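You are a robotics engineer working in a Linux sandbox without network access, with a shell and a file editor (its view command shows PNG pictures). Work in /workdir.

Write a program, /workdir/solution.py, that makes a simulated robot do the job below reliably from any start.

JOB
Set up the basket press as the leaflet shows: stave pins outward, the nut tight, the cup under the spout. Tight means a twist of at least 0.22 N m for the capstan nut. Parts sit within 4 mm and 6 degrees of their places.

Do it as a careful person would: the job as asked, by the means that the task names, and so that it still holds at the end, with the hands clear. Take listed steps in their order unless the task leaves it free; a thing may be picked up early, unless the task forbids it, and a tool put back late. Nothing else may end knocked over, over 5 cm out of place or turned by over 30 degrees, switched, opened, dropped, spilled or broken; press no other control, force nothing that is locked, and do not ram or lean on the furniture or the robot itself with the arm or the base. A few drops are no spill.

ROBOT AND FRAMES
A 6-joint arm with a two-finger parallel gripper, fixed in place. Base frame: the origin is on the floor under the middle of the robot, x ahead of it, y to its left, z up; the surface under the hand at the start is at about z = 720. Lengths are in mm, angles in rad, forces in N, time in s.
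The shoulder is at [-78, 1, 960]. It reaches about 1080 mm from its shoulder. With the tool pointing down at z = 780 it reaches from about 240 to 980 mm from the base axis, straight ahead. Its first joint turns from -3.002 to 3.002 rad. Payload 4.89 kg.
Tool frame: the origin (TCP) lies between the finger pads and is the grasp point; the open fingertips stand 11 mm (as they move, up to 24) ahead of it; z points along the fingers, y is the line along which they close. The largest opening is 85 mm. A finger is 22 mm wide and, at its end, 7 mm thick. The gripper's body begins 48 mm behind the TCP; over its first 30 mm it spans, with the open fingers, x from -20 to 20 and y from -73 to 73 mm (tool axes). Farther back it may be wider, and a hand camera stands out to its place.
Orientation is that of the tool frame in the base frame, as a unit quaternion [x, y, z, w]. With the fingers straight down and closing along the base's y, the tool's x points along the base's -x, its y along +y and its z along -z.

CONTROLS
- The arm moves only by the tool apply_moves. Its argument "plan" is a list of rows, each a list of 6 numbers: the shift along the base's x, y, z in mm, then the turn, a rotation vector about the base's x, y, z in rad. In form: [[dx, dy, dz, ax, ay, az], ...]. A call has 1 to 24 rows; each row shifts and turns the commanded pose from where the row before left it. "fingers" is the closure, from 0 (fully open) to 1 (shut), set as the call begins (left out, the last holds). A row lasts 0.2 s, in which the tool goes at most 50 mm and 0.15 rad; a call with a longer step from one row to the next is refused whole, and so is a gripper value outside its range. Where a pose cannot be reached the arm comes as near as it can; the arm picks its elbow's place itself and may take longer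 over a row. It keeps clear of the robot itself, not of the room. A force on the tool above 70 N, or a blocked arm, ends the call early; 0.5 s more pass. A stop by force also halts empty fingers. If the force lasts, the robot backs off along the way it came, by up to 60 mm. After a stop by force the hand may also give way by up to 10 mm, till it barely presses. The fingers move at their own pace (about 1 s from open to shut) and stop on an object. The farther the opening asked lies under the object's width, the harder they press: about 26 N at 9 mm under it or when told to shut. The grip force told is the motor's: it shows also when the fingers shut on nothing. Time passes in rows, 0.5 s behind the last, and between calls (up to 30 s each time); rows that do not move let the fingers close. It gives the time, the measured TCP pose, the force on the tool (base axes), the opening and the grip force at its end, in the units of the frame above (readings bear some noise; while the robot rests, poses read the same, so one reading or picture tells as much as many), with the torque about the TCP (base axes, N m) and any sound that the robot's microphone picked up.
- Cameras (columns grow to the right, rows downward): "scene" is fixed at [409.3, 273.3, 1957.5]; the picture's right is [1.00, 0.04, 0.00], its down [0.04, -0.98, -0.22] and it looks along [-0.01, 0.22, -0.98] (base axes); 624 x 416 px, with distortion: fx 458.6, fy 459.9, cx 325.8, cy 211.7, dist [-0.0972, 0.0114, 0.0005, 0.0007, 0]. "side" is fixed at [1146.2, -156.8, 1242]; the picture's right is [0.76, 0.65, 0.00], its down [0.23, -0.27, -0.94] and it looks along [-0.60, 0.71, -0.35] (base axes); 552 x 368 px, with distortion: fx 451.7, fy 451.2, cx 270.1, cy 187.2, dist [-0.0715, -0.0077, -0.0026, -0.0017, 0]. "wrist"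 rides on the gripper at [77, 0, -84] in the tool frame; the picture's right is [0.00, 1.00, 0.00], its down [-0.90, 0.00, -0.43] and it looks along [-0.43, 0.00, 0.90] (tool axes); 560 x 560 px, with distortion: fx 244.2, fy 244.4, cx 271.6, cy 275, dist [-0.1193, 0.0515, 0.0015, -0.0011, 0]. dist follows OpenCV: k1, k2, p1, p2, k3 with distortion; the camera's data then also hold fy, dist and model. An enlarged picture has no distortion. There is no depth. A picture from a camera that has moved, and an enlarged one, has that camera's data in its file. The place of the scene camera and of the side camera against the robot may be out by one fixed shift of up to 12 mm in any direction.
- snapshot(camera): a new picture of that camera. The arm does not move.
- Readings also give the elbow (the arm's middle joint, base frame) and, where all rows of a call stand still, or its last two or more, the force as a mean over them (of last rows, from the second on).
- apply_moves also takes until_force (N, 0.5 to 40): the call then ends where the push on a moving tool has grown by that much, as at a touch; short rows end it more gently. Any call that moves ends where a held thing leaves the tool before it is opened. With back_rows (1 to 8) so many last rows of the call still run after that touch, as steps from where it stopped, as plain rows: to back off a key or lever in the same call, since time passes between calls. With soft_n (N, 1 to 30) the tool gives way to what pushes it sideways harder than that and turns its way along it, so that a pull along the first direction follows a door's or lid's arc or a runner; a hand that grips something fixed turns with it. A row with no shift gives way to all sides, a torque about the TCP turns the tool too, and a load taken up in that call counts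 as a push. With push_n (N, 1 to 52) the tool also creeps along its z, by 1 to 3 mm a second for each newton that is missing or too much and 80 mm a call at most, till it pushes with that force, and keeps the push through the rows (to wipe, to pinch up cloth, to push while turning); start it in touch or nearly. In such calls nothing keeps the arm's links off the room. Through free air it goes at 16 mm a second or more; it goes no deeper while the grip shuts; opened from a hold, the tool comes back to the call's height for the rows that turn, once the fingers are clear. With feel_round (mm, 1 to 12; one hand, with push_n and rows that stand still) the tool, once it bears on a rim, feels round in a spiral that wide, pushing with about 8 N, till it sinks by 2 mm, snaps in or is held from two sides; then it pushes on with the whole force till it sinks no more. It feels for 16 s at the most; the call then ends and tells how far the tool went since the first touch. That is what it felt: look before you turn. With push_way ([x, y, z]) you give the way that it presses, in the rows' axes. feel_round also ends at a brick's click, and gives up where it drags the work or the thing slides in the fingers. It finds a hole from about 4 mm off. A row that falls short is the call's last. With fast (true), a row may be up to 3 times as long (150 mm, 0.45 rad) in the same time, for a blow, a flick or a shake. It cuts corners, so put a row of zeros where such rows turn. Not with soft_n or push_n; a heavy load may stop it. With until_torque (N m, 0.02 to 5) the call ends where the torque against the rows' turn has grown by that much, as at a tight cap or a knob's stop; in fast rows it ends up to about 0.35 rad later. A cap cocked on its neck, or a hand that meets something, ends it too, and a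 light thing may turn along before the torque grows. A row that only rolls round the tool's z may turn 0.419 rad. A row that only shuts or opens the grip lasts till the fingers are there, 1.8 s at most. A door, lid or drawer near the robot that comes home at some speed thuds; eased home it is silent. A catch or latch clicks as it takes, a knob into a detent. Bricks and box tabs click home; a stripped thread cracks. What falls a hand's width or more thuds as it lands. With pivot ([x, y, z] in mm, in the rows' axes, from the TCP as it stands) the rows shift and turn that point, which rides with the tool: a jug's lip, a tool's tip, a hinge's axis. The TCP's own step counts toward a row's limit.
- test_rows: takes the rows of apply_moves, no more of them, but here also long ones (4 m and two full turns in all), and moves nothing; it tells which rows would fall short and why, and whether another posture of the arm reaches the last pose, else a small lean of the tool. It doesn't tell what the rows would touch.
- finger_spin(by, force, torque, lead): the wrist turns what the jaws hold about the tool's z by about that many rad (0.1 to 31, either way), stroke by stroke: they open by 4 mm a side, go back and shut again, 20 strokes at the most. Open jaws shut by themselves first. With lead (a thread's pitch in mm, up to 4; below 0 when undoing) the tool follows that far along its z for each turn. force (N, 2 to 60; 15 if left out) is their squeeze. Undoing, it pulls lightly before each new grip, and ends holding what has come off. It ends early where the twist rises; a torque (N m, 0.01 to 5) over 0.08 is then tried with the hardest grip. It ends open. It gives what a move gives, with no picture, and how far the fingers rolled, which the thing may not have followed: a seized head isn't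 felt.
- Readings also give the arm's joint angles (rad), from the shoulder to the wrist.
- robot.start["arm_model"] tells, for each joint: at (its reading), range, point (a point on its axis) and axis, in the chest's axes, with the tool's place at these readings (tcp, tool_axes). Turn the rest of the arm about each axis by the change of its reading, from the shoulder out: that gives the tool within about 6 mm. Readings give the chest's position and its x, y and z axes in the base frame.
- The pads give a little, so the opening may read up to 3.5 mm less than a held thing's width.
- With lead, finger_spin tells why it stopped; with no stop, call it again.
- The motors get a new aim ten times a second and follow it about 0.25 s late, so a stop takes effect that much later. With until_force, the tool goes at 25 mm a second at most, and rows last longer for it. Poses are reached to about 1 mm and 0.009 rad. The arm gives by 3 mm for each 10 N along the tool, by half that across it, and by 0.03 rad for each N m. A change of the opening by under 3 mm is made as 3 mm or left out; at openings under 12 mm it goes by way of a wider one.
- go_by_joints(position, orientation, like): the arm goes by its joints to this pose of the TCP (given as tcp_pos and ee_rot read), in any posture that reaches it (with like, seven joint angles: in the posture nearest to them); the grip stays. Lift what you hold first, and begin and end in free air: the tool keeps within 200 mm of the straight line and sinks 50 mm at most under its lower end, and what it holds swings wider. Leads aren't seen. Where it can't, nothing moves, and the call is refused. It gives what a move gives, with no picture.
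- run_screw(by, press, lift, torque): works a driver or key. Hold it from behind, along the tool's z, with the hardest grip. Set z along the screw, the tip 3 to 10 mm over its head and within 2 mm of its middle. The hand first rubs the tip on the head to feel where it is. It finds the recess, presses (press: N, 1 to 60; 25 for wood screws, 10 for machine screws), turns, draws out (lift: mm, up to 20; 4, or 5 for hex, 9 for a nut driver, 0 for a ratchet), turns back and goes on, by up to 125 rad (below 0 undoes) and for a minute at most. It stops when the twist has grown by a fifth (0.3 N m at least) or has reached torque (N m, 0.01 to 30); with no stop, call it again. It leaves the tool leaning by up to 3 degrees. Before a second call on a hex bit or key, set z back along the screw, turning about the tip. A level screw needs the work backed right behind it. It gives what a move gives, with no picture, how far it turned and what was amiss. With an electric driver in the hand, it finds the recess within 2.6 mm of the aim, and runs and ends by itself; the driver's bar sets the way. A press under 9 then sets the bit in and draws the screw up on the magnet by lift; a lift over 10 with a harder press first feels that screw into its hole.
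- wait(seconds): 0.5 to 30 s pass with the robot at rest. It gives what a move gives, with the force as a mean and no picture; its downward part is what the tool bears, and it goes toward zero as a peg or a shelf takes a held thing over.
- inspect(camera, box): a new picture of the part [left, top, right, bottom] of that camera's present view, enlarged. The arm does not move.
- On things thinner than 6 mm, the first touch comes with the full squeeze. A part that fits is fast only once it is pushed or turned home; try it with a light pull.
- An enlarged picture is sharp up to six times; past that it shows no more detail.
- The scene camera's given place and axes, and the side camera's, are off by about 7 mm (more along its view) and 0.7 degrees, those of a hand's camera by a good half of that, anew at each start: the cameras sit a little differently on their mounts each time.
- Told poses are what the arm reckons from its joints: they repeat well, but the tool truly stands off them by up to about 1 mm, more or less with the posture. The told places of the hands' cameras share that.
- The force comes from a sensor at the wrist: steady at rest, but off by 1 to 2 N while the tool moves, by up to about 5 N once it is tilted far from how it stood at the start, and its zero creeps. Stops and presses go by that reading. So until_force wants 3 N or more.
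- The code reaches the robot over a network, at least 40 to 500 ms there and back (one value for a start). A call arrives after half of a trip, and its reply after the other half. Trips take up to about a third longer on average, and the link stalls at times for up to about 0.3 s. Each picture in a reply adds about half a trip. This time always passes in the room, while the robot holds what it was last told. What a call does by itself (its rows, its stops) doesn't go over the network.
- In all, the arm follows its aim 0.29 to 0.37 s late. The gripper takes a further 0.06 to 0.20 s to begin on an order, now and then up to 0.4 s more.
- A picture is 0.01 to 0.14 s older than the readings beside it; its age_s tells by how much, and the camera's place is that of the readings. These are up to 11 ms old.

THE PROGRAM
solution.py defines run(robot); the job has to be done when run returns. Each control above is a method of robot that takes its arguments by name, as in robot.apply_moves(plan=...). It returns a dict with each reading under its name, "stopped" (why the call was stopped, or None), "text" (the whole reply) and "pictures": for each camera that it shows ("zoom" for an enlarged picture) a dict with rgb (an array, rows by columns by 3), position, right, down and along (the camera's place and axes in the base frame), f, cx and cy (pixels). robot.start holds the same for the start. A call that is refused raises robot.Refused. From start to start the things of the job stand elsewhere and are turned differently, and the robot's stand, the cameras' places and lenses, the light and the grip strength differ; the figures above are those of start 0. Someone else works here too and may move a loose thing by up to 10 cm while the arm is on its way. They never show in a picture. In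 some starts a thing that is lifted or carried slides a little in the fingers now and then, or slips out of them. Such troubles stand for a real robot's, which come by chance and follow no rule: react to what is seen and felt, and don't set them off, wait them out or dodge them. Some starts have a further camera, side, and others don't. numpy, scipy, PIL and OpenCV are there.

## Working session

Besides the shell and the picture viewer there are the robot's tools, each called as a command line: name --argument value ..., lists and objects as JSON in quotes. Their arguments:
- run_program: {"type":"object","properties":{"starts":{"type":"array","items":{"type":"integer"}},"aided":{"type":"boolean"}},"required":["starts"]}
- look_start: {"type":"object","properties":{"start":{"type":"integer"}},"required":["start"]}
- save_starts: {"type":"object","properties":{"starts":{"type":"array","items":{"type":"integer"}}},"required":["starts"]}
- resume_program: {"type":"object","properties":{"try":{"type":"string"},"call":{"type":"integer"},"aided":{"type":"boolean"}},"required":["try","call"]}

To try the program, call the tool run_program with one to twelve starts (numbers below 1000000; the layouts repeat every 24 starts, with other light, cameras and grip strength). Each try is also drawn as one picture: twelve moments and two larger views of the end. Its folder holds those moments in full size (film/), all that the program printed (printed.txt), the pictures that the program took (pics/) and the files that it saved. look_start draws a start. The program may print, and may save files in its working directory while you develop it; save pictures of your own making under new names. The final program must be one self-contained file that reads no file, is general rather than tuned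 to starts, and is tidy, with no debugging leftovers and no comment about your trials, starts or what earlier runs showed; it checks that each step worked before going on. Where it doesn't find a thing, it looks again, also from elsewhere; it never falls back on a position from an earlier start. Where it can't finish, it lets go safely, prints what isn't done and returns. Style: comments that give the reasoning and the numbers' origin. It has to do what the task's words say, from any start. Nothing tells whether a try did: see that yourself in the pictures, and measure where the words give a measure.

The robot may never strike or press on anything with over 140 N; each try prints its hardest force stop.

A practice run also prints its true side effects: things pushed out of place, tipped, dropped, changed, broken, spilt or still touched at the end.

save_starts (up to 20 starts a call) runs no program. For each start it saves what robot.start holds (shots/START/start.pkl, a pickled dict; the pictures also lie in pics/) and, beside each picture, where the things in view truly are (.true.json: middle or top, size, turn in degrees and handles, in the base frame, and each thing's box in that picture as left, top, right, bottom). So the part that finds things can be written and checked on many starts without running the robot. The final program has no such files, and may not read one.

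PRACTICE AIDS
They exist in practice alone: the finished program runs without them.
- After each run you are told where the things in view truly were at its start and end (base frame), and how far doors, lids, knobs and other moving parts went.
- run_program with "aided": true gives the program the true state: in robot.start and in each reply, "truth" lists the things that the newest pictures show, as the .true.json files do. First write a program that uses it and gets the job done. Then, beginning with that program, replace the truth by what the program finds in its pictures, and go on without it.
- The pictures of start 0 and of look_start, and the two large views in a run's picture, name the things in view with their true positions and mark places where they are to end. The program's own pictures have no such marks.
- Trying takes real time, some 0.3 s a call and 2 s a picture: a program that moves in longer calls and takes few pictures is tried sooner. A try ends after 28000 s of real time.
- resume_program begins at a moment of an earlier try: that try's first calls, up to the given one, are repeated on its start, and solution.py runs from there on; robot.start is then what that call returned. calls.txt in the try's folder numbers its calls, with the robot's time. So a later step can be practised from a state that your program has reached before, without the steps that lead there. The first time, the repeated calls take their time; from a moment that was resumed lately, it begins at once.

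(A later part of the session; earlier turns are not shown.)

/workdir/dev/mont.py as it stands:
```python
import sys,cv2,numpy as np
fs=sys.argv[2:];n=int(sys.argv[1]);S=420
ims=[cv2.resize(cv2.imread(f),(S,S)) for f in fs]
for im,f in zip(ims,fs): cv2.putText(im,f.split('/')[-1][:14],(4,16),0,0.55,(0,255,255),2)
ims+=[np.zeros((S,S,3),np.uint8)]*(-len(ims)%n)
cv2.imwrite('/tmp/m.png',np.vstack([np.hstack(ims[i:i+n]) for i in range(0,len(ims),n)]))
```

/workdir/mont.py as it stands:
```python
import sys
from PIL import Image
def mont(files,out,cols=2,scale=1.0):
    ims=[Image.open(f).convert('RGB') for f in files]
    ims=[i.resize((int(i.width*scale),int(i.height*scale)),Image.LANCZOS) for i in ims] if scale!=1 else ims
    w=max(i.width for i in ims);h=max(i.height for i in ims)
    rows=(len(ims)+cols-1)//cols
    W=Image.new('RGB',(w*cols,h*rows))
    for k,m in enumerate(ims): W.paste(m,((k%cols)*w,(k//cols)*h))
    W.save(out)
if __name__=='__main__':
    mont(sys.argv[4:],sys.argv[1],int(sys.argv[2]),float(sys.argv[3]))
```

run_program --starts '[24,31,32,33,34,39,40,41]'

```text
start 24: the program ran to its end; ended at 1608 s after 760 calls; force stops 0; side effects: none; picture: runs/035_start24/film.png
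truly, at the start (base frame, mm): press stave middle [252.0, 820.0, 769.0], turned 85.0 degrees; press stave middle [357.0, 455.0, 769.0], turned 23.0 degrees; press stave middle [286.0, 585.0, 769.0], turned -53.0 degrees; press stave middle [115.0, 783.0, 769.0], turned 106.0 degrees; press stave middle [430.0, 769.0, 769.0], turned 69.0 degrees; press stave middle [48.0, 440.0, 769.0], turned 17.0 degrees; press stave middle [289.0, 652.0, 769.0], turned 57.0 degrees; press stave middle [302.0, 748.0, 769.0], turned 33.0 degrees; press stave middle [222.0, 639.0, 769.0], turned -25.0 degrees; press stave middle [142.0, 640.0, 769.0], turned 53.0 degrees; steel hoop middle [831.0, 629.0, 729.0], turned 85.0 degrees; pulp bag middle [-39.0, 493.0, 745.0], turned 61.0 degrees; half plate middle [675.0, 417.0, 734.0], turned -126.0 degrees; pressing block middle [514.0, 406.0, 735.0], turned 93.0 degrees; pulp bag middle [236.0, 480.0, 745.0], turned 154.0 degrees; half plate middle [808.0, 442.0, 734.0], turned -12.0 degrees
truly, at the end (base frame, mm): press stave middle [430.0, 681.0, 841.0], turned 0.0 degrees; press stave middle [363.0, 631.0, 841.0], turned 72.0 degrees; press stave middle [471.0, 667.0, 841.0], turned -36.0 degrees; press stave middle [431.0, 540.0, 841.0], turned 180.0 degrees; press stave middle [472.0, 553.0, 841.0], turned -144.0 degrees; press stave middle [498.0, 632.0, 841.0], turned -72.0 degrees; press stave middle [389.0, 553.0, 841.0], turned 144.0 degrees; press stave middle [363.0, 589.0, 841.0], turned 108.0 degrees; press stave middle [497.0, 588.0, 841.0], turned -108.0 degrees; press stave middle [389.0, 666.0, 841.0], turned 35.0 degrees; steel hoop middle [430.0, 612.0, 873.0], turned 0.0 degrees; pulp bag middle [431.0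, 643.0, 835.0], turned 0.0 degrees; half plate middle [430.0, 577.0, 874.0], turned -180.0 degrees; pressing block middle [408.0, 610.0, 903.0], turned -180.0 degrees; pulp bag middle [429.0, 577.0, 835.0], turned 178.0 degrees; half plate middle [430.0, 644.0, 874.0], turned 0.0 degrees

start 31: the program ran to its end; ended at 1423 s after 800 calls; force stops 0; side effects: none; picture: runs/035_start31/film.png
truly, at the start (base frame, mm): press stave middle [664.0, -6.0, 769.0], turned -133.0 degrees; press stave middle [739.0, -242.0, 769.0], turned 119.0 degrees; press stave middle [867.0, 26.0, 769.0], turned -138.0 degrees; press stave middle [715.0, -86.0, 769.0], turned -67.0 degrees; press stave middle [733.0, -457.0, 769.0], turned -24.0 degrees; press stave middle [984.0, 35.0, 769.0], turned -85.0 degrees; press stave middle [1003.0, -239.0, 769.0], turned 7.0 degrees; press stave middle [785.0, -379.0, 769.0], turned -37.0 degrees; press stave middle [671.0, -163.0, 769.0], turned -71.0 degrees; press stave middle [1082.0, -235.0, 769.0], turned -121.0 degrees; steel hoop middle [265.0, -668.0, 729.0], turned 31.0 degrees; pulp bag middle [825.0, 147.0, 745.0], turned -142.0 degrees; half plate middle [310.0, -426.0, 734.0], turned -161.0 degrees; pressing block middle [496.0, -179.0, 735.0], turned 9.0 degrees; pulp bag middle [584.0, -105.0, 745.0], turned -173.0 degrees; half plate middle [163.0, -508.0, 734.0], turned -11.0 degrees
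truly, at the end (base frame, mm): press stave middle [672.0, -361.0, 841.0], turned -134.0 degrees; press stave middle [553.0, -300.0, 841.0], turned 81.0 degrees; press stave middle [612.0, -242.0, 841.0], turned 9.0 degrees; press stave middle [590.0, -374.0, 841.0], turned 153.0 degrees; press stave middle [573.0, -261.0, 841.0], turned 44.0 degrees; press stave middle [559.0, -343.0, 841.0], turned 117.0 degrees; press stave middle [692.0, -322.0, 841.0], turned -99.0 degrees; press stave middle [655.0, -249.0, 841.0], turned -27.0 degrees; press stave middle [685.0, -279.0, 841.0], turned -64.0 degrees; press stave middle [634.0, -381.0, 841.0], turned -171.0 degrees; steel hoop middle [622.0, -313.0, 873.0], turned 45.0 degrees; pulp bag middle [601.0, -286.0, 835.0], turned 43.0 degrees; half plate middle [599.0, -288.0, 874.0], turned 45.0 degrees; pressing block middle [638.0, -295.0, 903.0], turned 45.0 degrees; pulp bag middle [644.0, -335.0, 835.0], turned -135.0 degrees; half plate middle [647.0, -333.0, 874.0], turned -135.0 degrees

start 32: the program ran to its end; ended at 1923 s after 966 calls; force stops 1, the hardest at 70 N; side effects: none; picture: runs/035_start32/film.png
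truly, at the start (base frame, mm): press stave middle [699.0, -52.0, 769.0], turned 125.0 degrees; press stave middle [706.0, -212.0, 769.0], turned -72.0 degrees; press stave middle [658.0, -204.0, 769.0], turned -76.0 degrees; press stave middle [419.0, -1.0, 769.0], turned -12.0 degrees; press stave middle [361.0, 31.0, 769.0], turned -2.0 degrees; press stave middle [854.0, 10.0, 769.0], turned -166.0 degrees; press stave middle [507.0, -182.0, 769.0], turned 154.0 degrees; press stave middle [562.0, -193.0, 769.0], turned 152.0 degrees; press stave middle [367.0, 108.0, 769.0], turned -130.0 degrees; press stave middle [718.0, -325.0, 769.0], turned -26.0 degrees; steel hoop middle [651.0, -681.0, 729.0], turned 92.0 degrees; pulp bag middle [549.0, 213.0, 745.0], turned -26.0 degrees; half plate middle [451.0, -627.0, 734.0], turned 142.0 degrees; pressing block middle [396.0, -469.0, 735.0], turned -83.0 degrees; pulp bag middle [388.0, -154.0, 745.0], turned 104.0 degrees; half plate middle [467.0, -837.0, 734.0], turned 47.0 degrees
truly, at the end (base frame, mm): press stave middle [582.0, -397.0, 841.0], turned -162.0 degrees; press stave middle [490.0, -330.0, 841.0], turned 90.0 degrees; press stave middle [582.0, -263.0, 841.0], turned -19.0 degrees; press stave middle [617.0, -288.0, 841.0], turned -54.0 degrees; press stave middle [504.0, -371.0, 841.0], turned 126.0 degrees; press stave middle [538.0, -262.0, 841.0], turned 18.0 degrees; press stave middle [503.0, -288.0, 841.0], turned 54.0 degrees; press stave middle [539.0, -397.0, 841.0], turned 162.0 degrees; press stave middle [617.0, -372.0, 841.0], turned -126.0 degrees; press stave middle [631.0, -330.0, 841.0], turned -90.0 degrees; steel hoop middle [563.0, -329.0, 873.0], turned 91.0 degrees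; pulp bag middle [594.0, -329.0, 835.0], turned -89.0 degrees; half plate middle [528.0, -330.0, 874.0], turned 90.0 degrees; pressing block middle [562.0, -307.0, 903.0], turned 90.0 degrees; pulp bag middle [527.0, -329.0, 835.0], turned 89.0 degrees; half plate middle [594.0, -328.0, 874.0], turned -90.0 degrees

start 33: the program ran to its end; ended at 1579 s after 771 calls; force stops 0; side effects: none; picture: runs/035_start33/film.png
truly, at the start (base frame, mm): press stave middle [491.0, 295.0, 769.0], turned 48.0 degrees; press stave middle [554.0, 421.0, 769.0], turned -63.0 degrees; press stave middle [341.0, 622.0, 769.0], turned -15.0 degrees; press stave middle [729.0, 321.0, 769.0], turned 94.0 degrees; press stave middle [249.0, 339.0, 769.0], turned -101.0 degrees; press stave middle [388.0, 449.0, 769.0], turned 120.0 degrees; press stave middle [256.0, 252.0, 769.0], turned 71.0 degrees; press stave middle [296.0, 223.0, 769.0], turned 135.0 degrees; press stave middle [240.0, 454.0, 769.0], turned -176.0 degrees; press stave middle [516.0, 487.0, 769.0], turned 171.0 degrees; steel hoop middle [948.0, 32.0, 729.0], turned 60.0 degrees; pulp bag middle [130.0, 414.0, 745.0], turned 136.0 degrees; half plate middle [630.0, -84.0, 734.0], turned 132.0 degrees; pressing block middle [404.0, 113.0, 735.0], turned -118.0 degrees; pulp bag middle [366.0, 279.0, 745.0], turned 101.0 degrees; half plate middle [886.0, -204.0, 734.0], turned -84.0 degrees
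truly, at the end (base frame, mm): press stave middle [626.0, 135.0, 841.0], turned -153.0 degrees; press stave middle [644.0, 248.0, 841.0], turned -45.0 degrees; press stave middle [605.0, 268.0, 841.0], turned -9.0 degrees; press stave middle [532.0, 230.0, 841.0], turned 63.0 degrees; press stave middle [657.0, 166.0, 841.0], turned -117.0 degrees; press stave middle [544.0, 148.0, 841.0], turned 135.0 degrees; press stave middle [582.0, 128.0, 841.0], turned 171.0 degrees; press stave middle [525.0, 187.0, 841.0], turned 99.0 degrees; press stave middle [664.0, 210.0, 841.0], turned -81.0 degrees; press stave middle [562.0, 260.0, 841.0], turned 27.0 degrees; steel hoop middle [594.0, 199.0, 873.0], turned -45.0 degrees; pulp bag middle [616.0, 224.0, 835.0], turned -45.0 degrees; half plate middle [618.0, 220.0, 874.0], turned -45.0 degrees; pressing block middle [579.0, 213.0, 903.0], turned -45.0 degrees; pulp bag middle [571.0, 175.0, 835.0], turned 136.0 degrees; half plate middle [572.0, 174.0, 874.0], turned 135.0 degrees

start 34: the program ran to its end; ended at 1433 s after 780 calls; force stops 0; side effects: none; picture: runs/035_start34/film.png
truly, at the start (base frame, mm): press stave middle [804.0, 393.0, 769.0], turned -6.0 degrees; press stave middle [698.0, 520.0, 769.0], turned -17.0 degrees; press stave middle [408.0, 385.0, 769.0], turned 133.0 degrees; press stave middle [654.0, 243.0, 769.0], turned 168.0 degrees; press stave middle [349.0, 375.0, 769.0], turned 31.0 degrees; press stave middle [515.0, 600.0, 769.0], turned 126.0 degrees; press stave middle [786.0, 328.0, 769.0], turned 171.0 degrees; press stave middle [590.0, 232.0, 769.0], turned 112.0 degrees; press stave middle [867.0, 254.0, 769.0], turned -86.0 degrees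; press stave middle [550.0, 208.0, 769.0], turned -39.0 degrees; steel hoop middle [1092.0, -138.0, 729.0], turned -21.0 degrees; pulp bag middle [440.0, 296.0, 745.0], turned 60.0 degrees; half plate middle [956.0, 4.0, 734.0], turned 56.0 degrees; pressing block middle [601.0, 71.0, 735.0], turned 4.0 degrees; pulp bag middle [512.0, 168.0, 745.0], turned -45.0 degrees; half plate middle [971.0, -264.0, 734.0], turned 112.0 degrees
truly, at the end (base frame, mm): press stave middle [834.0, 130.0, 841.0], turned -117.0 degrees; press stave middle [821.0, 212.0, 841.0], turned -45.0 degrees; press stave middle [841.0, 174.0, 841.0], turned -81.0 degrees; press stave middle [802.0, 99.0, 841.0], turned -153.0 degrees; press stave middle [782.0, 232.0, 841.0], turned -9.0 degrees; press stave middle [760.0, 93.0, 841.0], turned 171.0 degrees; press stave middle [721.0, 113.0, 841.0], turned 135.0 degrees; press stave middle [701.0, 151.0, 841.0], turned 99.0 degrees; press stave middle [708.0, 194.0, 841.0], turned 63.0 degrees; press stave middle [739.0, 226.0, 841.0], turned 27.0 degrees; steel hoop middle [772.0, 163.0, 873.0], turned -45.0 degrees; pulp bag middle [748.0, 140.0, 835.0], turned 134.0 degrees; half plate middle [748.0, 140.0, 874.0], turned 135.0 degrees; pressing block middle [755.0, 179.0, 903.0], turned 135.0 degrees; pulp bag middle [796.0, 186.0, 835.0], turned -44.0 degrees; half plate middle [793.0, 186.0, 874.0], turned -45.0 degrees

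start 39: the program ran to its end; ended at 1366 s after 779 calls; force stops 0; side effects: none; picture: runs/035_start39/film.png
truly, at the start (base frame, mm): press stave middle [716.0, 77.0, 769.0], turned -58.0 degrees; press stave middle [853.0, -241.0, 769.0], turned -32.0 degrees; press stave middle [456.0, -137.0, 769.0], turned 76.0 degrees; press stave middle [611.0, -499.0, 769.0], turned 158.0 degrees; press stave middle [581.0, -541.0, 769.0], turned -20.0 degrees; press stave middle [657.0, -250.0, 769.0], turned 163.0 degrees; press stave middle [817.0, -131.0, 769.0], turned 43.0 degrees; press stave middle [678.0, -387.0, 769.0], turned -163.0 degrees; press stave middle [678.0, -459.0, 769.0], turned 53.0 degrees; press stave middle [385.0, -246.0, 769.0], turned 124.0 degrees; steel hoop middle [301.0, -626.0, 729.0], turned -128.0 degrees; pulp bag middle [629.0, -23.0, 745.0], turned -63.0 degrees; half plate middle [208.0, -469.0, 734.0], turned -146.0 degrees; pressing block middle [597.0, -156.0, 735.0], turned -43.0 degrees; pulp bag middle [528.0, -91.0, 745.0], turned 145.0 degrees; half plate middle [49.0, -635.0, 734.0], turned -40.0 degrees
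truly, at the end (base frame, mm): press stave middle [530.0, -432.0, 841.0], turned -135.0 degrees; press stave middle [550.0, -393.0, 841.0], turned -99.0 degrees; press stave middle [512.0, -319.0, 841.0], turned -27.0 degrees; press stave middle [411.0, -371.0, 841.0], turned 80.0 degrees; press stave middle [492.0, -452.0, 841.0], turned -171.0 degrees; press stave middle [418.0, -414.0, 841.0], turned 117.0 degrees; press stave middle [469.0, -312.0, 841.0], turned 9.0 degrees; press stave middle [431.0, -332.0, 841.0], turned 45.0 degrees; press stave middle [449.0, -445.0, 841.0], turned 153.0 degrees; press stave middle [543.0, -350.0, 841.0], turned -63.0 degrees; steel hoop middle [481.0, -382.0, 873.0], turned -135.0 degrees; pulp bag middle [505.0, -405.0, 835.0], turned -132.0 degrees; half plate middle [458.0, -358.0, 874.0], turned 45.0 degrees; pressing block middle [465.0, -397.0, 903.0], turned 45.0 degrees; pulp bag middle [457.0, -359.0, 835.0], turned 45.0 degrees; half plate middle [503.0, -406.0, 874.0], turned -134.0 degrees

start 40: the program ran to its end; ended at 2221 s after 1068 calls; force stops 0; side effects: none; picture: runs/035_start40/film.png
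truly, at the start (base frame, mm): press stave middle [500.0, 646.0, 769.0], turned -1.0 degrees; press stave middle [452.0, 749.0, 769.0], turned 48.0 degrees; press stave middle [507.0, 395.0, 769.0], turned -28.0 degrees; press stave middle [434.0, 411.0, 769.0], turned 37.0 degrees; press stave middle [731.0, 605.0, 769.0], turned -102.0 degrees; press stave middle [808.0, 520.0, 769.0], turned -53.0 degrees; press stave middle [541.0, 681.0, 769.0], turned -95.0 degrees; press stave middle [611.0, 510.0, 769.0], turned 91.0 degrees; press stave middle [465.0, 469.0, 769.0], turned -138.0 degrees; press stave middle [406.0, 489.0, 769.0], turned 144.0 degrees; steel hoop middle [1108.0, 77.0, 729.0], turned 91.0 degrees; pulp bag middle [292.0, 617.0, 745.0], turned 51.0 degrees; half plate middle [882.0, 25.0, 734.0], turned 169.0 degrees; pressing block middle [678.0, 191.0, 735.0], turned 91.0 degrees; pulp bag middle [573.0, 326.0, 745.0], turned -139.0 degrees; half plate middle [1037.0, -143.0, 734.0], turned 12.0 degrees
truly, at the end (base frame, mm): press stave middle [821.0, 354.0, 841.0], turned -45.0 degrees; press stave middle [782.0, 373.0, 841.0], turned -8.0 degrees; press stave middle [701.0, 293.0, 841.0], turned 99.0 degrees; press stave middle [722.0, 255.0, 841.0], turned 135.0 degrees; press stave middle [760.0, 235.0, 841.0], turned 171.0 degrees; press stave middle [708.0, 336.0, 841.0], turned 64.0 degrees; press stave middle [840.0, 315.0, 841.0], turned -81.0 degrees; press stave middle [833.0, 272.0, 841.0], turned -117.0 degrees; press stave middle [802.0, 241.0, 841.0], turned -153.0 degrees; press stave middle [739.0, 367.0, 841.0], turned 28.0 degrees; steel hoop middle [770.0, 303.0, 873.0], turned -45.0 degrees; pulp bag middle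 [748.0, 281.0, 835.0], turned 135.0 degrees; half plate middle [796.0, 326.0, 874.0], turned -44.0 degrees; pressing block middle [754.0, 318.0, 903.0], turned 135.0 degrees; pulp bag middle [795.0, 327.0, 835.0], turned -45.0 degrees; half plate middle [748.0, 280.0, 874.0], turned 135.0 degrees

start 41: the program ran to its end; ended at 1871 s after 991 calls; force stops 0; side effects: none; picture: runs/035_start41/film.png
truly, at the start (base frame, mm): press stave middle [251.0, 386.0, 769.0], turned 120.0 degrees; press stave middle [520.0, 389.0, 769.0], turned -120.0 degrees; press stave middle [623.0, 463.0, 769.0], turned 145.0 degrees; press stave middle [619.0, 309.0, 769.0], turned 109.0 degrees; press stave middle [831.0, 214.0, 769.0], turned 61.0 degrees; press stave middle [472.0, 558.0, 769.0], turned 113.0 degrees; press stave middle [721.0, 447.0, 769.0], turned 177.0 degrees; press stave middle [574.0, 230.0, 769.0], turned -134.0 degrees; press stave middle [715.0, 342.0, 769.0], turned 166.0 degrees; press stave middle [540.0, 541.0, 769.0], turned -157.0 degrees; steel hoop middle [1106.0, -119.0, 729.0], turned -61.0 degrees; pulp bag middle [344.0, 311.0, 745.0], turned 37.0 degrees; half plate middle [786.0, -138.0, 734.0], turned -47.0 degrees; pressing block middle [566.0, 58.0, 735.0], turned 155.0 degrees; pulp bag middle [417.0, 220.0, 745.0], turned -60.0 degrees; half plate middle [966.0, -280.0, 734.0], turned -79.0 degrees
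truly, at the end (base frame, mm): press stave middle [750.0, 212.0, 841.0], turned -45.0 degrees; press stave middle [651.0, 112.0, 841.0], turned 135.0 degrees; press stave middle [638.0, 195.0, 841.0], turned 63.0 degrees; press stave middle [630.0, 152.0, 841.0], turned 99.0 degrees; press stave middle [668.0, 226.0, 841.0], turned 26.0 degrees; press stave middle [763.0, 131.0, 841.0], turned -117.0 degrees; press stave middle [689.0, 93.0, 841.0], turned 171.0 degrees; press stave middle [711.0, 233.0, 841.0], turned -9.0 degrees; press stave middle [732.0, 100.0, 841.0], turned -153.0 degrees; press stave middle [769.0, 174.0, 841.0], turned -81.0 degrees; steel hoop middle [700.0, 162.0, 873.0], turned 135.0 degrees; pulp bag middle [677.0, 139.0, 835.0], turned 133.0 degrees; half plate middle [677.0, 140.0, 874.0], turned 135.0 degrees; pressing block middle [715.0, 146.0, 903.0], turned 135.0 degrees; pulp bag middle [723.0, 187.0, 835.0], turned -43.0 degrees; half plate middle [723.0, 186.0, 874.0], turned -45.0 degrees
```

```bash
cd /workdir; cat dev/sumlog.sh; N=25 W=190 dev/sumlog.sh runs/035_start*
```

```text
#!/bin/bash
for d in "$@"; do echo "== $d"; grep -a "PRINT\|REVIEW\|SEARCH\|GAVE\|DONE\|FINAL\|DRAG\|NOROUTE\|Error\|seek\|doubted\|SETDOWN\|SLID\|SWUNG\|SHORT\|found" $d/log.txt | cut -c1-${W:-170} | head -${N:-30}; grep -a twist $d/log.txt | tail -2 | tr '\n' ' '; echo; done
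== runs/035_start24
[ 145] found {} 23
[ 358]    load SLID [-6.16 -0.62 -5.19 -0.11  3.43  0.13] sup 0.82 v018
[ 397]    load SLID [-0.06 -0.11  1.38 -0.12 -0.23 -0.34] sup 0.84 v022
[ 617]   SETDOWN [-190. -145.    0.] tilt 0 call 323
[ 997]    SWUNG? [-1.26  0.   -1.48 -0.02  0.49 -0.07] 0.17 0.34 v078
[ 997]    load SLID [-0.28  0.36 -2.27  0.07 -0.21 -0.59] sup 0.29 v079
[1510] FINAL True [('hoop', [-0.2, 1.8, 0.3, 0.2, -0.0, 0.4]), ('block', [0.9, 0.7, 0.3, 0.7, -0.2, 0.2]), ('block', [0.0, 0.2, 0.5, -0.7, 0.2, 0.5]), ('cup', [0.5, -1.7, 0.6, -0.5, -0.2, -0
[1510] DONE
[1423]    twist 0.285 gap 29.6 [1438]    twist 0.325 gap 29.6 
== runs/035_start31
[ 134] found {} 23
[ 211]    SWUNG? [-0.13  0.14  1.51  0.07  0.87  0.06] 0.36 0.56 v006
[ 331]    load SLID [-0.   -1.37  0.01 -0.46  0.   -0.02] sup 0.70 v019
[ 519] PRINT Trying again: the stave needs another grip.
[ 530]   SETDOWN [-385. -145.    0.] tilt 0 call 312
[ 560]    load SLID [-0.   -1.28  0.01 -0.51 -0.   -0.17] sup 0.70 v047
[ 585]   SETDOWN [-385. -145.    0.] tilt 0 call 352
[ 651]    load SLID [ 1.27  0.53  2.05 -0.05  1.4   0.13] sup 0.86 v058
[ 687] PRINT Trying again: the hoop isn't seen in its place.
[ 687] REVIEW [  2.41   1.68 153.3 ] call 415
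[ 724]    seek hoop [  1.9    1.74 153.33] tilt 0 score 0.71 v062
[ 764]    load SLID [ 0.53  0.63  1.25 -0.18  0.54 -0.05] sup 0.81 v064
[1359]    SWUNG? [ 3.21 -0.92  0.79 -0.56 -1.06  0.01] 0.23 0.68 v089
[1359]    load SLID [ 2.97 -1.36  0.81 -0.57 -1.06  0.02] sup 0.67 v090
[1393] FINAL True [('block', [0.1, 0.2, -0.5, 0.0, 0.1, 0.9]), ('block', [-0.5, 0.4, 0.3, 0.2, -0.6, 0.3]), ('cup', [-1.5, 1.0, -0.5, -1.2, -0.2, 1.7]), ('hoop', [1.8, 1.6, -0.1, 0.0, -0.0, 
[1393] DONE
[1307]    twist 0.293 gap 29.6 [1321]    twist 0.325 gap 29.6 
== runs/035_start32
[ 141] found {} 23
[ 179]    load SLID [-0.21  1.82 -0.17  0.31 -0.   -0.38] sup 0.61 v002
[ 340] PRINT Trying again: the stave has left the fingers.
[ 340] REVIEW [  -0.68 -113.19  147.02] call 161
[ 368]    seek stave [  20.94 -166.01    9.89] tilt 84 score 0.85 v018
[ 386]   SETDOWN [-535.  -40.    0.] tilt 0 call 183
[ 403] REVIEW [-535.  -40.   49.] call 191
[ 429]    seek stave [-535.73  -40.16   49.  ] tilt 0 score 0.86 v020
[ 518] PRINT Trying again: the stave has left the fingers.
[ 518] REVIEW [-312.56   13.5    88.05] call 266
[ 541]    seek stave [-352.65  -23.24   22.6 ] tilt 90 score 0.83 v026
[ 571]   SETDOWN [-535.  -40.    0.] tilt 0 call 289
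[ 587] REVIEW [-535.  -40.   49.] call 297
[ 613]    seek stave [-534.94  -40.22   49.  ] tilt 0 score 0.86 v028
[1048] PRINT Trying again: the block has left the fingers.
[1048] REVIEW [217.28 -97.96  45.78] call 566
[1072]    seek block [ 213.62 -104.13   21.05] tilt 10 score 0.76 v071
[1134] PRINT Trying again: the block isn't between the fingers as planned.
[1134] REVIEW [  87.85 -185.34   15.1 ] call 611
[1160]    seek block [ 139.2  -170.24   15.1 ] tilt 0 score 0.84 v076
[1825] FINAL True [('hoop', [-0.8, 2.1, -0.2, -0.4, 0.2, 0.9]), ('cup', [2.1, 1.2, 0.4, 0.5, -0.3, -0.7]), ('block', [-2.0, -0.4, 0.4, 0.1, 0.1, 0.5]), ('block', [-1.3, -0.2, 0.2, 0.5, 0.7, 
[1825] DONE
[1754]    twist 0.205 gap 32.1 [1765]    twist 0.340 gap 32.1 
== runs/035_start33
[ 145] found {} 23
[ 193]    load SLID [ 0.14  1.23  0.1  -0.18 -0.    0.25] sup 0.39 v002
[ 236]    load SLID [-0.07  1.2  -0.03  0.05 -0.   -0.13] sup 0.59 v006
[ 479]    load SLID [ 0.   -1.47  0.01 -0.44 -0.    0.22] sup 0.67 v030
[ 667]    load SLID [ -4.74  -0.74 -23.35  -0.33  12.54  -0.34] sup 0.71 v050
[ 674]    load SLID [ -2.92   1.06 -17.78  -0.4   10.46   0.42] sup 0.68 v051
[ 700]    load SLID [ -2.49   0.19 -12.99   0.44  10.37   0.37] sup 0.82 v052
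[ 759]    load SLID [ 1.3  -0.33 -0.42  0.18  0.59  0.1 ] sup 0.81 v055
[ 803]    load SLID [-1.67  0.23  1.13 -0.39 -0.71  0.06] sup 0.76 v059
[1518] FINAL True [('hoop', [-0.9, 0.5, 0.3, -0.1, 0.2, -0.1]), ('block', [0.2, -1.3, 0.0, -1.6, 0.0, 0.3]), ('block', [-0.5, 0.3, 0.1, -1.6, 0.1, 0.3]), ('cup', [-0.4, 0.4, 0.7, 0.1, 0.3, -
[1518] DONE
[1419]    twist 0.152 gap 31.3 [1443]    twist 0.348 gap 32.0 
== runs/035_start34
[ 126] found {} 23
[ 312]    load SLID [-0.01 -1.31  0.01 -0.32  0.   -0.28] sup 0.73 v018
[ 774] PRINT Trying again: the block isn't between the fingers as planned.
[ 774] REVIEW [  95.22 -159.62   15.1 ] call 443
[ 800]    seek block [   9.59 -163.24   15.1 ] tilt 0 score 0.87 v067
[1381]    SWUNG? [ 4.2  -3.9  -1.19 -4.33 -4.4   0.03] 0.26 0.46 v082
[1381]    load SLID [ 4.09 -4.24 -1.1  -4.35 -4.38  0.03] sup 0.48 v083
[1416] FINAL True [('hoop', [0.5, 1.4, 0.0, 0.3, 0.1, -0.3]), ('block', [-0.6, -0.3, 0.4, 0.1, -0.2, -0.1]), ('cup', [-3.1, 2.8, 2.2, 0.8, 2.6, 1.3]), ('block', [2.3, 1.6, -0.0, 0.9, -0.2, 0
[1416] DONE
[1314]    twist 0.227 gap 31.2 [1340]    twist 0.350 gap 32.1 
== runs/035_start39
[ 133] found {} 23
[ 325]    load SLID [ 0.22  0.26  1.28  0.1  -0.22  0.11] sup 0.69 v019
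[ 585]   SETDOWN [-475. -115.   -0.] tilt 0 call 339
[ 667]    SWUNG? [ 1.62 -0.01 -6.05  0.    3.24 -0.01] 0.27 0.44 v054
[1337] FINAL True [('hoop', [0.0, -0.4, 0.1, -0.3, -0.1, -0.0]), ('block', [0.5, 0.9, 0.4, -0.0, -0.9, -0.4]), ('block', [-0.9, 0.1, -0.2, -0.0, 0.3, -0.2]), ('cup', [0.3, 0.5, 0.6, 0.3, -0.
[1337] DONE
[1260]    twist 0.268 gap 32.0 [1270]    twist 0.355 gap 32.0 
== runs/035_start40
[ 129] found {} 23
[ 172]    load SLID [ 0.19  1.78  0.14 -0.27 -0.    0.35] sup 0.48 v002
[ 210]    load SLID [ 0.03  1.32 -0.04  0.07  0.    0.05] sup 0.57 v006
[ 602]   SETDOWN [-190. -145.    0.] tilt 0 call 351
[ 632]    load SLID [ 3.1  -0.76  0.57 -0.27 -0.58  0.15] sup 0.81 v049
[ 671]   SETDOWN [-550.   65.    0.] tilt 0 call 398
[ 691]    load SLID [-1.02  0.09  1.18 -0.62  0.62 -0.58] sup 0.74 v053
[ 717]    load SLID [-2.75  0.07  1.11 -0.26 -0.79 -0.1 ] sup 0.81 v056
[ 760] PRINT Trying again: the hoop isn't seen in its place.
[ 760] REVIEW [  3.68  -1.07 153.3 ] call 435
[ 800]    seek hoop [  3.38  -0.81 153.75] tilt 0 score 0.71 v060
[ 823] PRINT Trying again: the hand met something on its way.
[ 826]   SETDOWN [-550.   65.    0.] tilt 0 call 461
[ 864] REVIEW [ 90.   -1.7 179.3] call 471
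[ 885]    doubted [('stave', [39.0, -54.0, 121.0], np.float64(0.24)), ('stave', [-63.0, -20.0, 121.0], np.float64(0.19)), ('stave', [0.0, -68.0, 121.0], np.float64(0.12))]
[ 890]    seek stave [ 37.22 -52.72 121.23] tilt 3 score 0.61 v065
[ 895]    seek stave [ -0.44 -64.68 121.32] tilt 3 score 0.60 v066
[ 900]    seek stave [-115.67   -8.16  143.63] tilt 8 score 0.52 v067
[ 916] PRINT Trying again: the stave isn't between the fingers as planned.
[ 916] REVIEW [-115.67   -8.16  143.63] call 494
[ 948]    seek stave [-63.79 -20.59 121.36] tilt 0 score 0.58 v068
[1001]    load SLID [-2.13 -0.9   1.28 -0.32 -0.85 -0.52] sup 0.83 v072
[1080] PRINT Trying again: the hand met something on its way.
[1082]   SETDOWN [-166.42 -168.58    0.  ] tilt 0 call 575
[1101] REVIEW [ 20.63 -27.92 210.6 ] call 584
[1961]    twist 0.260 gap 29.6 [1972]    twist 0.307 gap 29.6 
== runs/035_start41
[ 124] found {} 23
[ 171]    load SLID [ 1.27  0.36  2.87 -0.03 -0.46  0.  ] sup 0.46 v002
[ 200] PRINT Trying again: the bag has left the fingers.
[ 200] REVIEW [-281.35  -65.99   67.8 ] call 83
[ 223]    seek bag [-344.26 -107.76   23.4 ] tilt 0 score 0.74 v006
[ 358]    load SLID [-1.27  0.63 -6.62  0.22  0.03 -0.19] sup 0.82 v020
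[ 602] PRINT Trying again: the stave has left the fingers.
[ 602] REVIEW [ -6.7  150.84  73.58] call 345
[ 629]    seek stave [ -3.32 150.27   9.65] tilt 84 score 0.85 v048
[ 657] DRAG stave True
[ 657] REVIEW [  8.68 150.27   9.65] call 368
[ 686]    seek stave [ 14.49 145.57   9.47] tilt 83 score 0.85 v049
[ 716] DRAG stave True
[ 716] REVIEW [ 26.08 148.68   9.47] call 391
[ 743]    seek stave [ 22.1  140.63   9.28] tilt 83 score 0.84 v050
[ 779] DRAG stave True
[ 779] REVIEW [ 47.21 147.38   9.28] call 414
[ 806]    seek stave [ 71.89 154.52   9.57] tilt 84 score 0.88 v051
[ 822]   SETDOWN [-455.51   60.55    5.3 ] tilt 84 call 436
[ 830]    load SLID [-0.48 -0.14 -1.35  0.52 -0.14  0.08] sup 0.82 v052
[ 836] REVIEW [-490.     95.     10.28] call 444
[ 856]    seek stave [-490.48   96.57    9.91] tilt 83 score 0.87 v053
[ 867]   SETDOWN [-490.   95.    0.] tilt 0 call 465
[ 878] REVIEW [-490.   95.   49.] call 472
[ 901]    seek stave [-490.71   95.62   49.  ] tilt 0 score 0.86 v055
[1756]    twist 0.138 gap 31.6 [1773]    twist 0.372 gap 32.0 
```

```bash
cd /workdir; grep -a -A22 "STEP cup" runs/035_start34/log.txt | cut -c1-260; python3 dev/mont.py 3 runs/035_start34/v08[0-9]*.jpg; ls runs/035_start34/film | tail -5
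```

```text
[1344] STEP cup call 741 t 1357.7 MB 399
[1348] PICK cup [ 208.26 -163.12   20.9 ] tilt 0 lean 22 pad [ 0.  0. 30.] w 54.5 70.5 call 741
[1353]    fit cup moved [ 0.39 -0.52  0.   -0.   -0.    3.81] score 0.66 v080
[1359]      rows t=1374 3 0 {} -> [ 206.74 -160.84   39.3 ] F [-0.61  0.62  0.69] T [-0.03, -0.12, 0.04] gap 52.5 
[1360]    taken sup 0.59
[1361]   INSERT [132.7   0.   12. ] -150 call 749
[1373]    load ok [ 0.19  0.19  0.    0.25 -0.25 -0.04] sup 0.50 v081
[1381]    SWUNG? [ 4.2  -3.9  -1.19 -4.33 -4.4   0.03] 0.26 0.46 v082
[1381]    load SLID [ 4.09 -4.24 -1.1  -4.35 -4.38  0.03] sup 0.48 v083
[1382]    press [ 0.82 -0.19  0.04]
[1385]    lower 3.5 F [-0.1  0.1  0.3]
[1387]      rows t=1396 5 None {'until_force': 4} -> [138.23  -1.25  53.9 ] F [-0.1  0.   0.8] T [-0.06, -0.01, 0.04] gap 52.5 stopped in row 4: touch
[1387]    lower 0.7 F [-0.1  0.   0.8]
[1391]    fit cup moved [-0.23  1.34  0.    0.   -0.    1.18] score 0.55 v084
[1391] STEP final call 765 t 1400.6 MB 399
[1416] FINAL True [('hoop', [0.5, 1.4, 0.0, 0.3, 0.1, -0.3]), ('block', [-0.6, -0.3, 0.4, 0.1, -0.2, -0.1]), ('cup', [-3.1, 2.8, 2.2, 0.8, 2.6, 1.3]), ('block', [2.3, 1.6, -0.0, 0.9, -0.2, 0.1])]
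[1416] DONE
07_668s.png
08_891s.png
09_1047s.png
10_1227s.png
11_1433s.png
```

View /tmp/m.png

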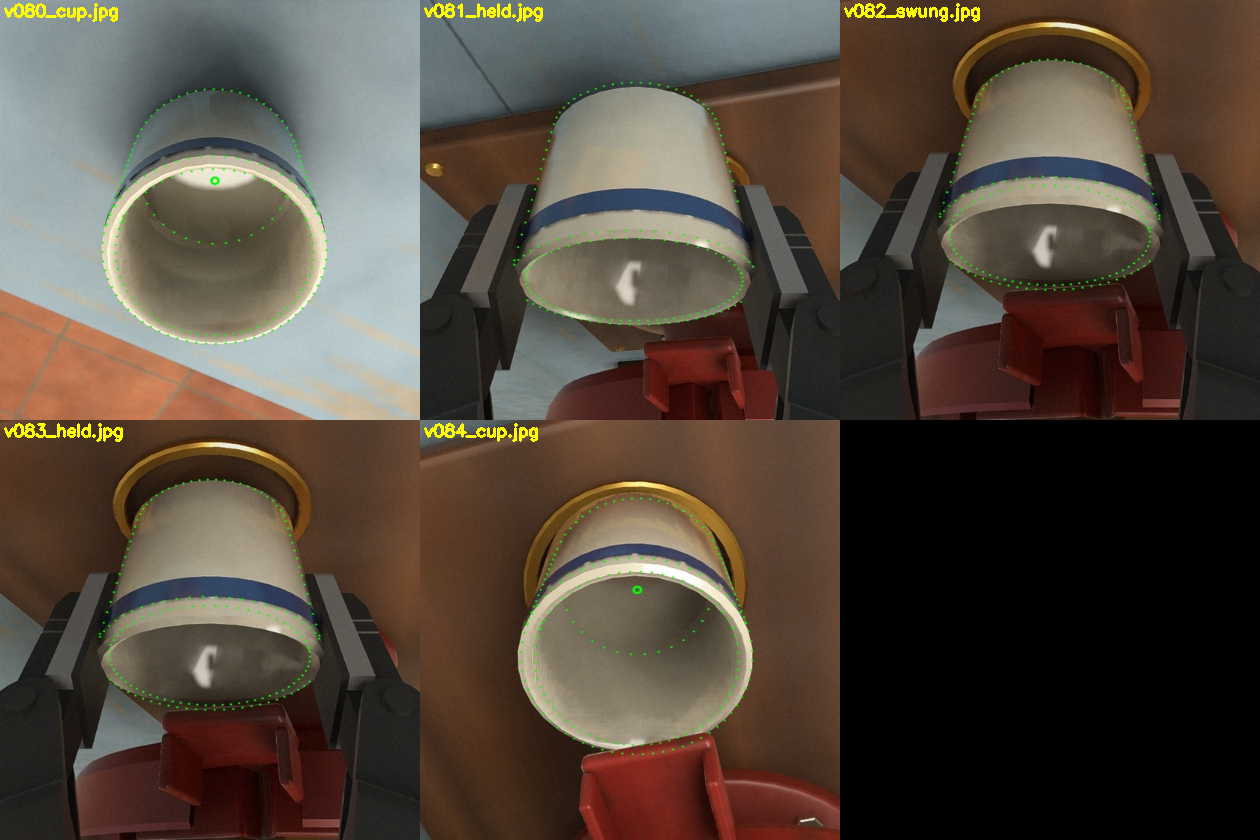

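```bash
cd /workdir/dev; cat src/20_models.py; cat pv.py
```

```text
# ------------------------------------------------------------------------------------ shapes
# All sizes were measured by fitting these models to enlarged pictures of the real things.
# Heights count from the table, or from a part's underside.

BOARD_TOP = 12.0
TRAY_FLOOR = 72.0  # the staves stand on it
STEEL_FLOOR = 90.0  # the bags lie on it; the pockets' walls end at the same height
SPINDLE_TOP = 235.0
RING_X = 132.7  # middle of the brass ring that marks the cup's place
POCKETS = (18 + 36 * np.arange(10)) * DEG
POCKET_RADIUS = 67.1  # midway between the steel floor's edge (61.6) and a pocket's back (72.8)

ALONG_X = pose(axes=turn([0, np.pi / 2, 0]))
ALONG_Y = pose(axes=turn([-np.pi / 2, 0, 0]))

PRESS = Shape([
    box(-105, 179.5, -99.7, 99.7, 0, BOARD_TOP),
    lathe([(27.6, BOARD_TOP), (30.5, BOARD_TOP), (30.5, 13.1), (27.6, 13.1)], 32, level(RING_X), tube=True),
    lathe([(30, 60), (92.5, 69), (97.2, 88.6), (96.2, 88.6), (91.2, 72.4), (30, 72.4)], 48, tube=True),
    lathe([(61.5, 73), (61.5, 89.6), (60.7, 90.4)], 48),
    box(-53, 53, -5.3, 5.3, 89, 98),
    lathe([(6, 98), (6, SPINDLE_TOP - 5.2), (4.1, SPINDLE_TOP)], 16),
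    box(92, 120.2, -15.5, 15.5, 69, 73),
    box(94, 120.2, 13.5, 15.5, 73, 84.3),
    box(94, 120.2, -15.5, -13.5, 73, 84.3),
    *[box(72.8, 76.4, -19.3, 19.3, 72.4, 90.3, level(yaw=a)) for a in POCKETS]], 5.0, (0, 0, STEEL_FLOOR))

STAVE = [(np.array([[(-16.8, -5, z), (16.8, -5, z), (16.8, y, z), (-16.8, y, z)]
                    for y, z in ((5, 0), (5, 92.7), (2, 98))], float), False),  # tapered at the top
         lathe([(3.5, 5), (3.5, 12)], 10, level(z=68.7) @ ALONG_Y)]
HOOP = [lathe([(78.3, 0), (78.3, 17.5), (75.8, 17.5), (75.8, 0)], 48, tube=True),
        box(78.3, 101.5, -6.2, 6.2, 0, 18.2), box(-101.5, -78.3, -6.2, 6.2, 0, 18.2)]
NUT_ARM = [(4.9, 16), (4.9, 42), (7.9, 45), (7.9, 53), (5.4, 56)]

SHAPES = {
    # Bag and half plate have their origin on the spindle's axis, as they lie in the press.
    "bag": Shape([half_round([(54, 0), (57.5, 7), (57.5, 39), (56.5, 46.8)], 9.3)]),
    # The pin is on the stave's +y side.
    "stave": Shape(STAVE, middle=(0, 0, 49)),
    "hoop": Shape(HOOP, 4.0),
    "plate": Shape([half_round([(58.4, 0), (58.4, 12.1)], 8.3), box(-39.7, 39.7, 20.4, 35.9, 12.1, 28.1)]),
    "block": Shape([box(-44.9, 44.9, -12.9, 12.9, 0, 30.2)]),
    "disc": Shape([lathe([(30, 0), (30, 7), (15.5, 9), (15.5, 18.5), (14, 20), (6.9, 20), (6.9, 0)], tube=True)]),
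    "nut": Shape([lathe([(16, 0), (16, 25), (14, 27), (6.3, 27), (6.3, 0)], tube=True),
                  *[lathe(NUT_ARM, 16, level(z=17, yaw=a) @ ALONG_X) for a in (0, np.pi)]], 2.5),
    "cup": Shape([lathe([(24, 0), (27.7, 41.8), (24.5, 41.8), (21, 4), (1, 4), (1, 0)], tube=True)]),
    # These two are only kept clear of. The leaflet leans back by 27 degrees.
    "rack": Shape([box(-98, 98, -30.7, 30.7, 0, 18.5)], 5.0),
    "leaflet": Shape([box(-212, 212, 0, 1, 0, 300, pose(axes=turn([-27 * DEG, 0, 0])))], 8.0),
}
PIN, STAVE_BODY, LUGS = Shape(STAVE[1:], 1.5), Shape(STAVE[:1]), Shape(HOOP[1:], 2.0)
COUNTS = {"leaflet": 1, "rack": 2, "hoop": 1, "plate": 2, "bag": 2, "block": 2, "disc": 1, "cup": 1, "nut": 1, "stave": 10}

ROUND = [turn(UP * a)[:, 0] for a in np.arange(0, 180, 15) * DEG]
# The ways, in a part's frame, that point down when it rests on the table other than upright.
RESTS = {"bag": [-Y], "stave": [-Y, X, -X, (0, 1, -0.102)], "hoop": [], "plate": [-Y, Z], "block": [Y, -Y],
         "disc": [Z], "nut": [Y, -Y, Z], "cup": [Z, *(side * way - 0.088 * Z for way in ROUND[::2] for side in (-1, 1))]}

# Colours as log(R / B) and log(R B / G G), less the table's own, which cancels the camera's cast:
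# the middle of each kind's range in these two measures, then half the range's width.
# The hoop has no colour of its own: it mirrors what is round it.
TINTS = {"stave": (1.12, -0.07, 0.30, 0.15), "bag": (0.53, -0.06, 0.14, 0.08), "plate": (0.73, -0.06, 0.20, 0.09),
         "block": (0.76, 0.11, 0.32, 0.10), "rack": (0.79, 0.14, 0.25, 0.08),
         "disc": (0.24, 0.08, 0.14, 0.10), "cup": (0.36, 0.0, 0.15, 0.08), "nut": (1.15, -0.32, 0.55, 0.22),
         "leaflet": (0.36, 0.03, 0.15, 0.10), "pin": (1.1, -0.5, 0.7, 0.3), "table": (0.0, 0.0, 0.10, 0.08)}

# The bench that the press is screwed to, in the press frame: least and greatest x, then y.
# Walls rise behind it and at its -x end, and the corner at the other end is kept for a jug.
BENCH = (-700.0, 700.0, -235.0, 480.0)
JUG_CORNER = (510.0, 330.0, 260.0)  # x and y beyond which, and z under which, the hand doesn't go


# -------------------------------------------------------------------------------------- hand

CAMERA = pose((77, 0, -84), np.array([[0, 1, 0], [-0.9028, 0, -0.4299], [-0.4299, 0, 0.9028]]).T)
FULL_GAP = 85.0


def tip_reach(gap):
    """How far the fingertips stand ahead of the TCP: they swing on links 57 mm long."""
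    return 10.5 + 57.15 * (np.sqrt(1 - (gap / 114.3 - 0.086) ** 2) - 0.752)


class Hand:
    """The gripper at one opening, as convex pieces in the tool frame (measured from side views)."""

    def __init__(self, gap):
        half, tip = gap / 2, tip_reach(gap)
        elbow = np.array([63.5 + 8 * gap / FULL_GAP, -62 - 32 * gap / FULL_GAP])
        outlines = [  # half width in x, and outline in (y, z), of one finger's pieces
            (11, [(half, tip), (half + 7, tip), (half + 7, tip - 38), (half, tip - 38)]),
            (8.5, [(half + 7, tip - 6), (half + 13.5, tip - 6), (half + 13.5, tip - 38), (half + 7, tip - 38)]),
            (14, [(half + 8, tip - 37), (half + 29, tip - 41), (half + 33, tip - 47), elbow, elbow - (4, 11), (30, -92)]),
            (19.5, [(half, tip - 39), (half + 14, tip - 39), (22, -85), (5, -80)])]
        pieces = [np.array([(x, side * y, z) for y, z in outline for x in (-width, width)])
                  for side in (-1, 1) for width, outline in outlines]
        palm = ((8, 22, -48), (20, 27, -54), (20, 42, -75), (20, 42, -92))
        pieces += [np.array([(a * x, b * y, z) for x, y, z in palm for a in (-1, 1) for b in (-1, 1)])]
        pieces += [solid[0].reshape(-1, 3) for solid in (
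            lathe([(41, -92), (41, -180)], 8), lathe([(50, -180), (50, -290)], 8),
            box(-55, -30, -18, 18, -119, -79),  # connector
            box(-15, 15, -15, 15, -29, -2, CAMERA), box(35, 72, -6, 6, -128, -103))]  # camera and its bracket
        self.corners = np.concatenate(pieces)
        self.hull = self.corners[ConvexHull(self.corners).vertices]
        self.planes, triangles = [], []
        for piece in pieces:
            hull = ConvexHull(piece)
            self.planes.append(np.unique(hull.equations.round(4), axis=0))
            for face, plane in zip(piece[hull.simplices], hull.equations):
                outward = np.cross(face[1] - face[0], face[2] - face[0]) @ plane[:3] > 0
                triangles.append(face if outward else face[::-1])
        self.triangles = np.array(triangles)

    def skin(self):
        """Points about 10 mm apart on the hand's surface."""
        mix = np.array([(a, b, 12 - a - b) for a in range(13) for b in range(13 - a)]) / 12
        return np.r_[self.corners, thinned((mix @ self.triangles).reshape(-1, 3), 12.0)]

    def distance(self, points):
        """Least distance of points (tool frame) from the hand, never too great; below 0 inside it."""
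        if not len(points):
            return np.inf
        return min((points @ planes[:, :3].T + planes[:, 3]).max(1).min() for planes in self.planes)


@functools.lru_cache(maxsize=None)
def hand_at(gap):
    return Hand(gap)


from t22 import *
import json,glob
def zooms(d): return sorted(glob.glob(d+'/pics/*zoom.png'),key=lambda f:int(f.split('/')[-1].split('_')[0]))
def zoom_of(d,call):
    cs=[int(l.split()[0]) for l in open(d+'/calls.txt') if l.split()[-1]=='inspect'];return zooms(d)[cs.index(call)]
def view(f,st,gap=85):
    j=json.load(open(f[:-3]+'json'));j['rgb']=cv2.imread(f)[...,::-1].copy()
    v=View(j,st['mount'],None,gap,st['blue']);v.tcp=v.told@inverse(CAMERA);return v
def draw(v,items,scale=1):
    im=cv2.resize(v.raw,None,fx=scale,fy=scale)
    for pts,col in items:
        for q in v.project(pts)*scale:
            if np.abs(q).max()<5000: cv2.circle(im,tuple(np.int32(q*16).tolist()),16,col,-1,cv2.LINE_AA,4)
    return im[...,::-1]
```

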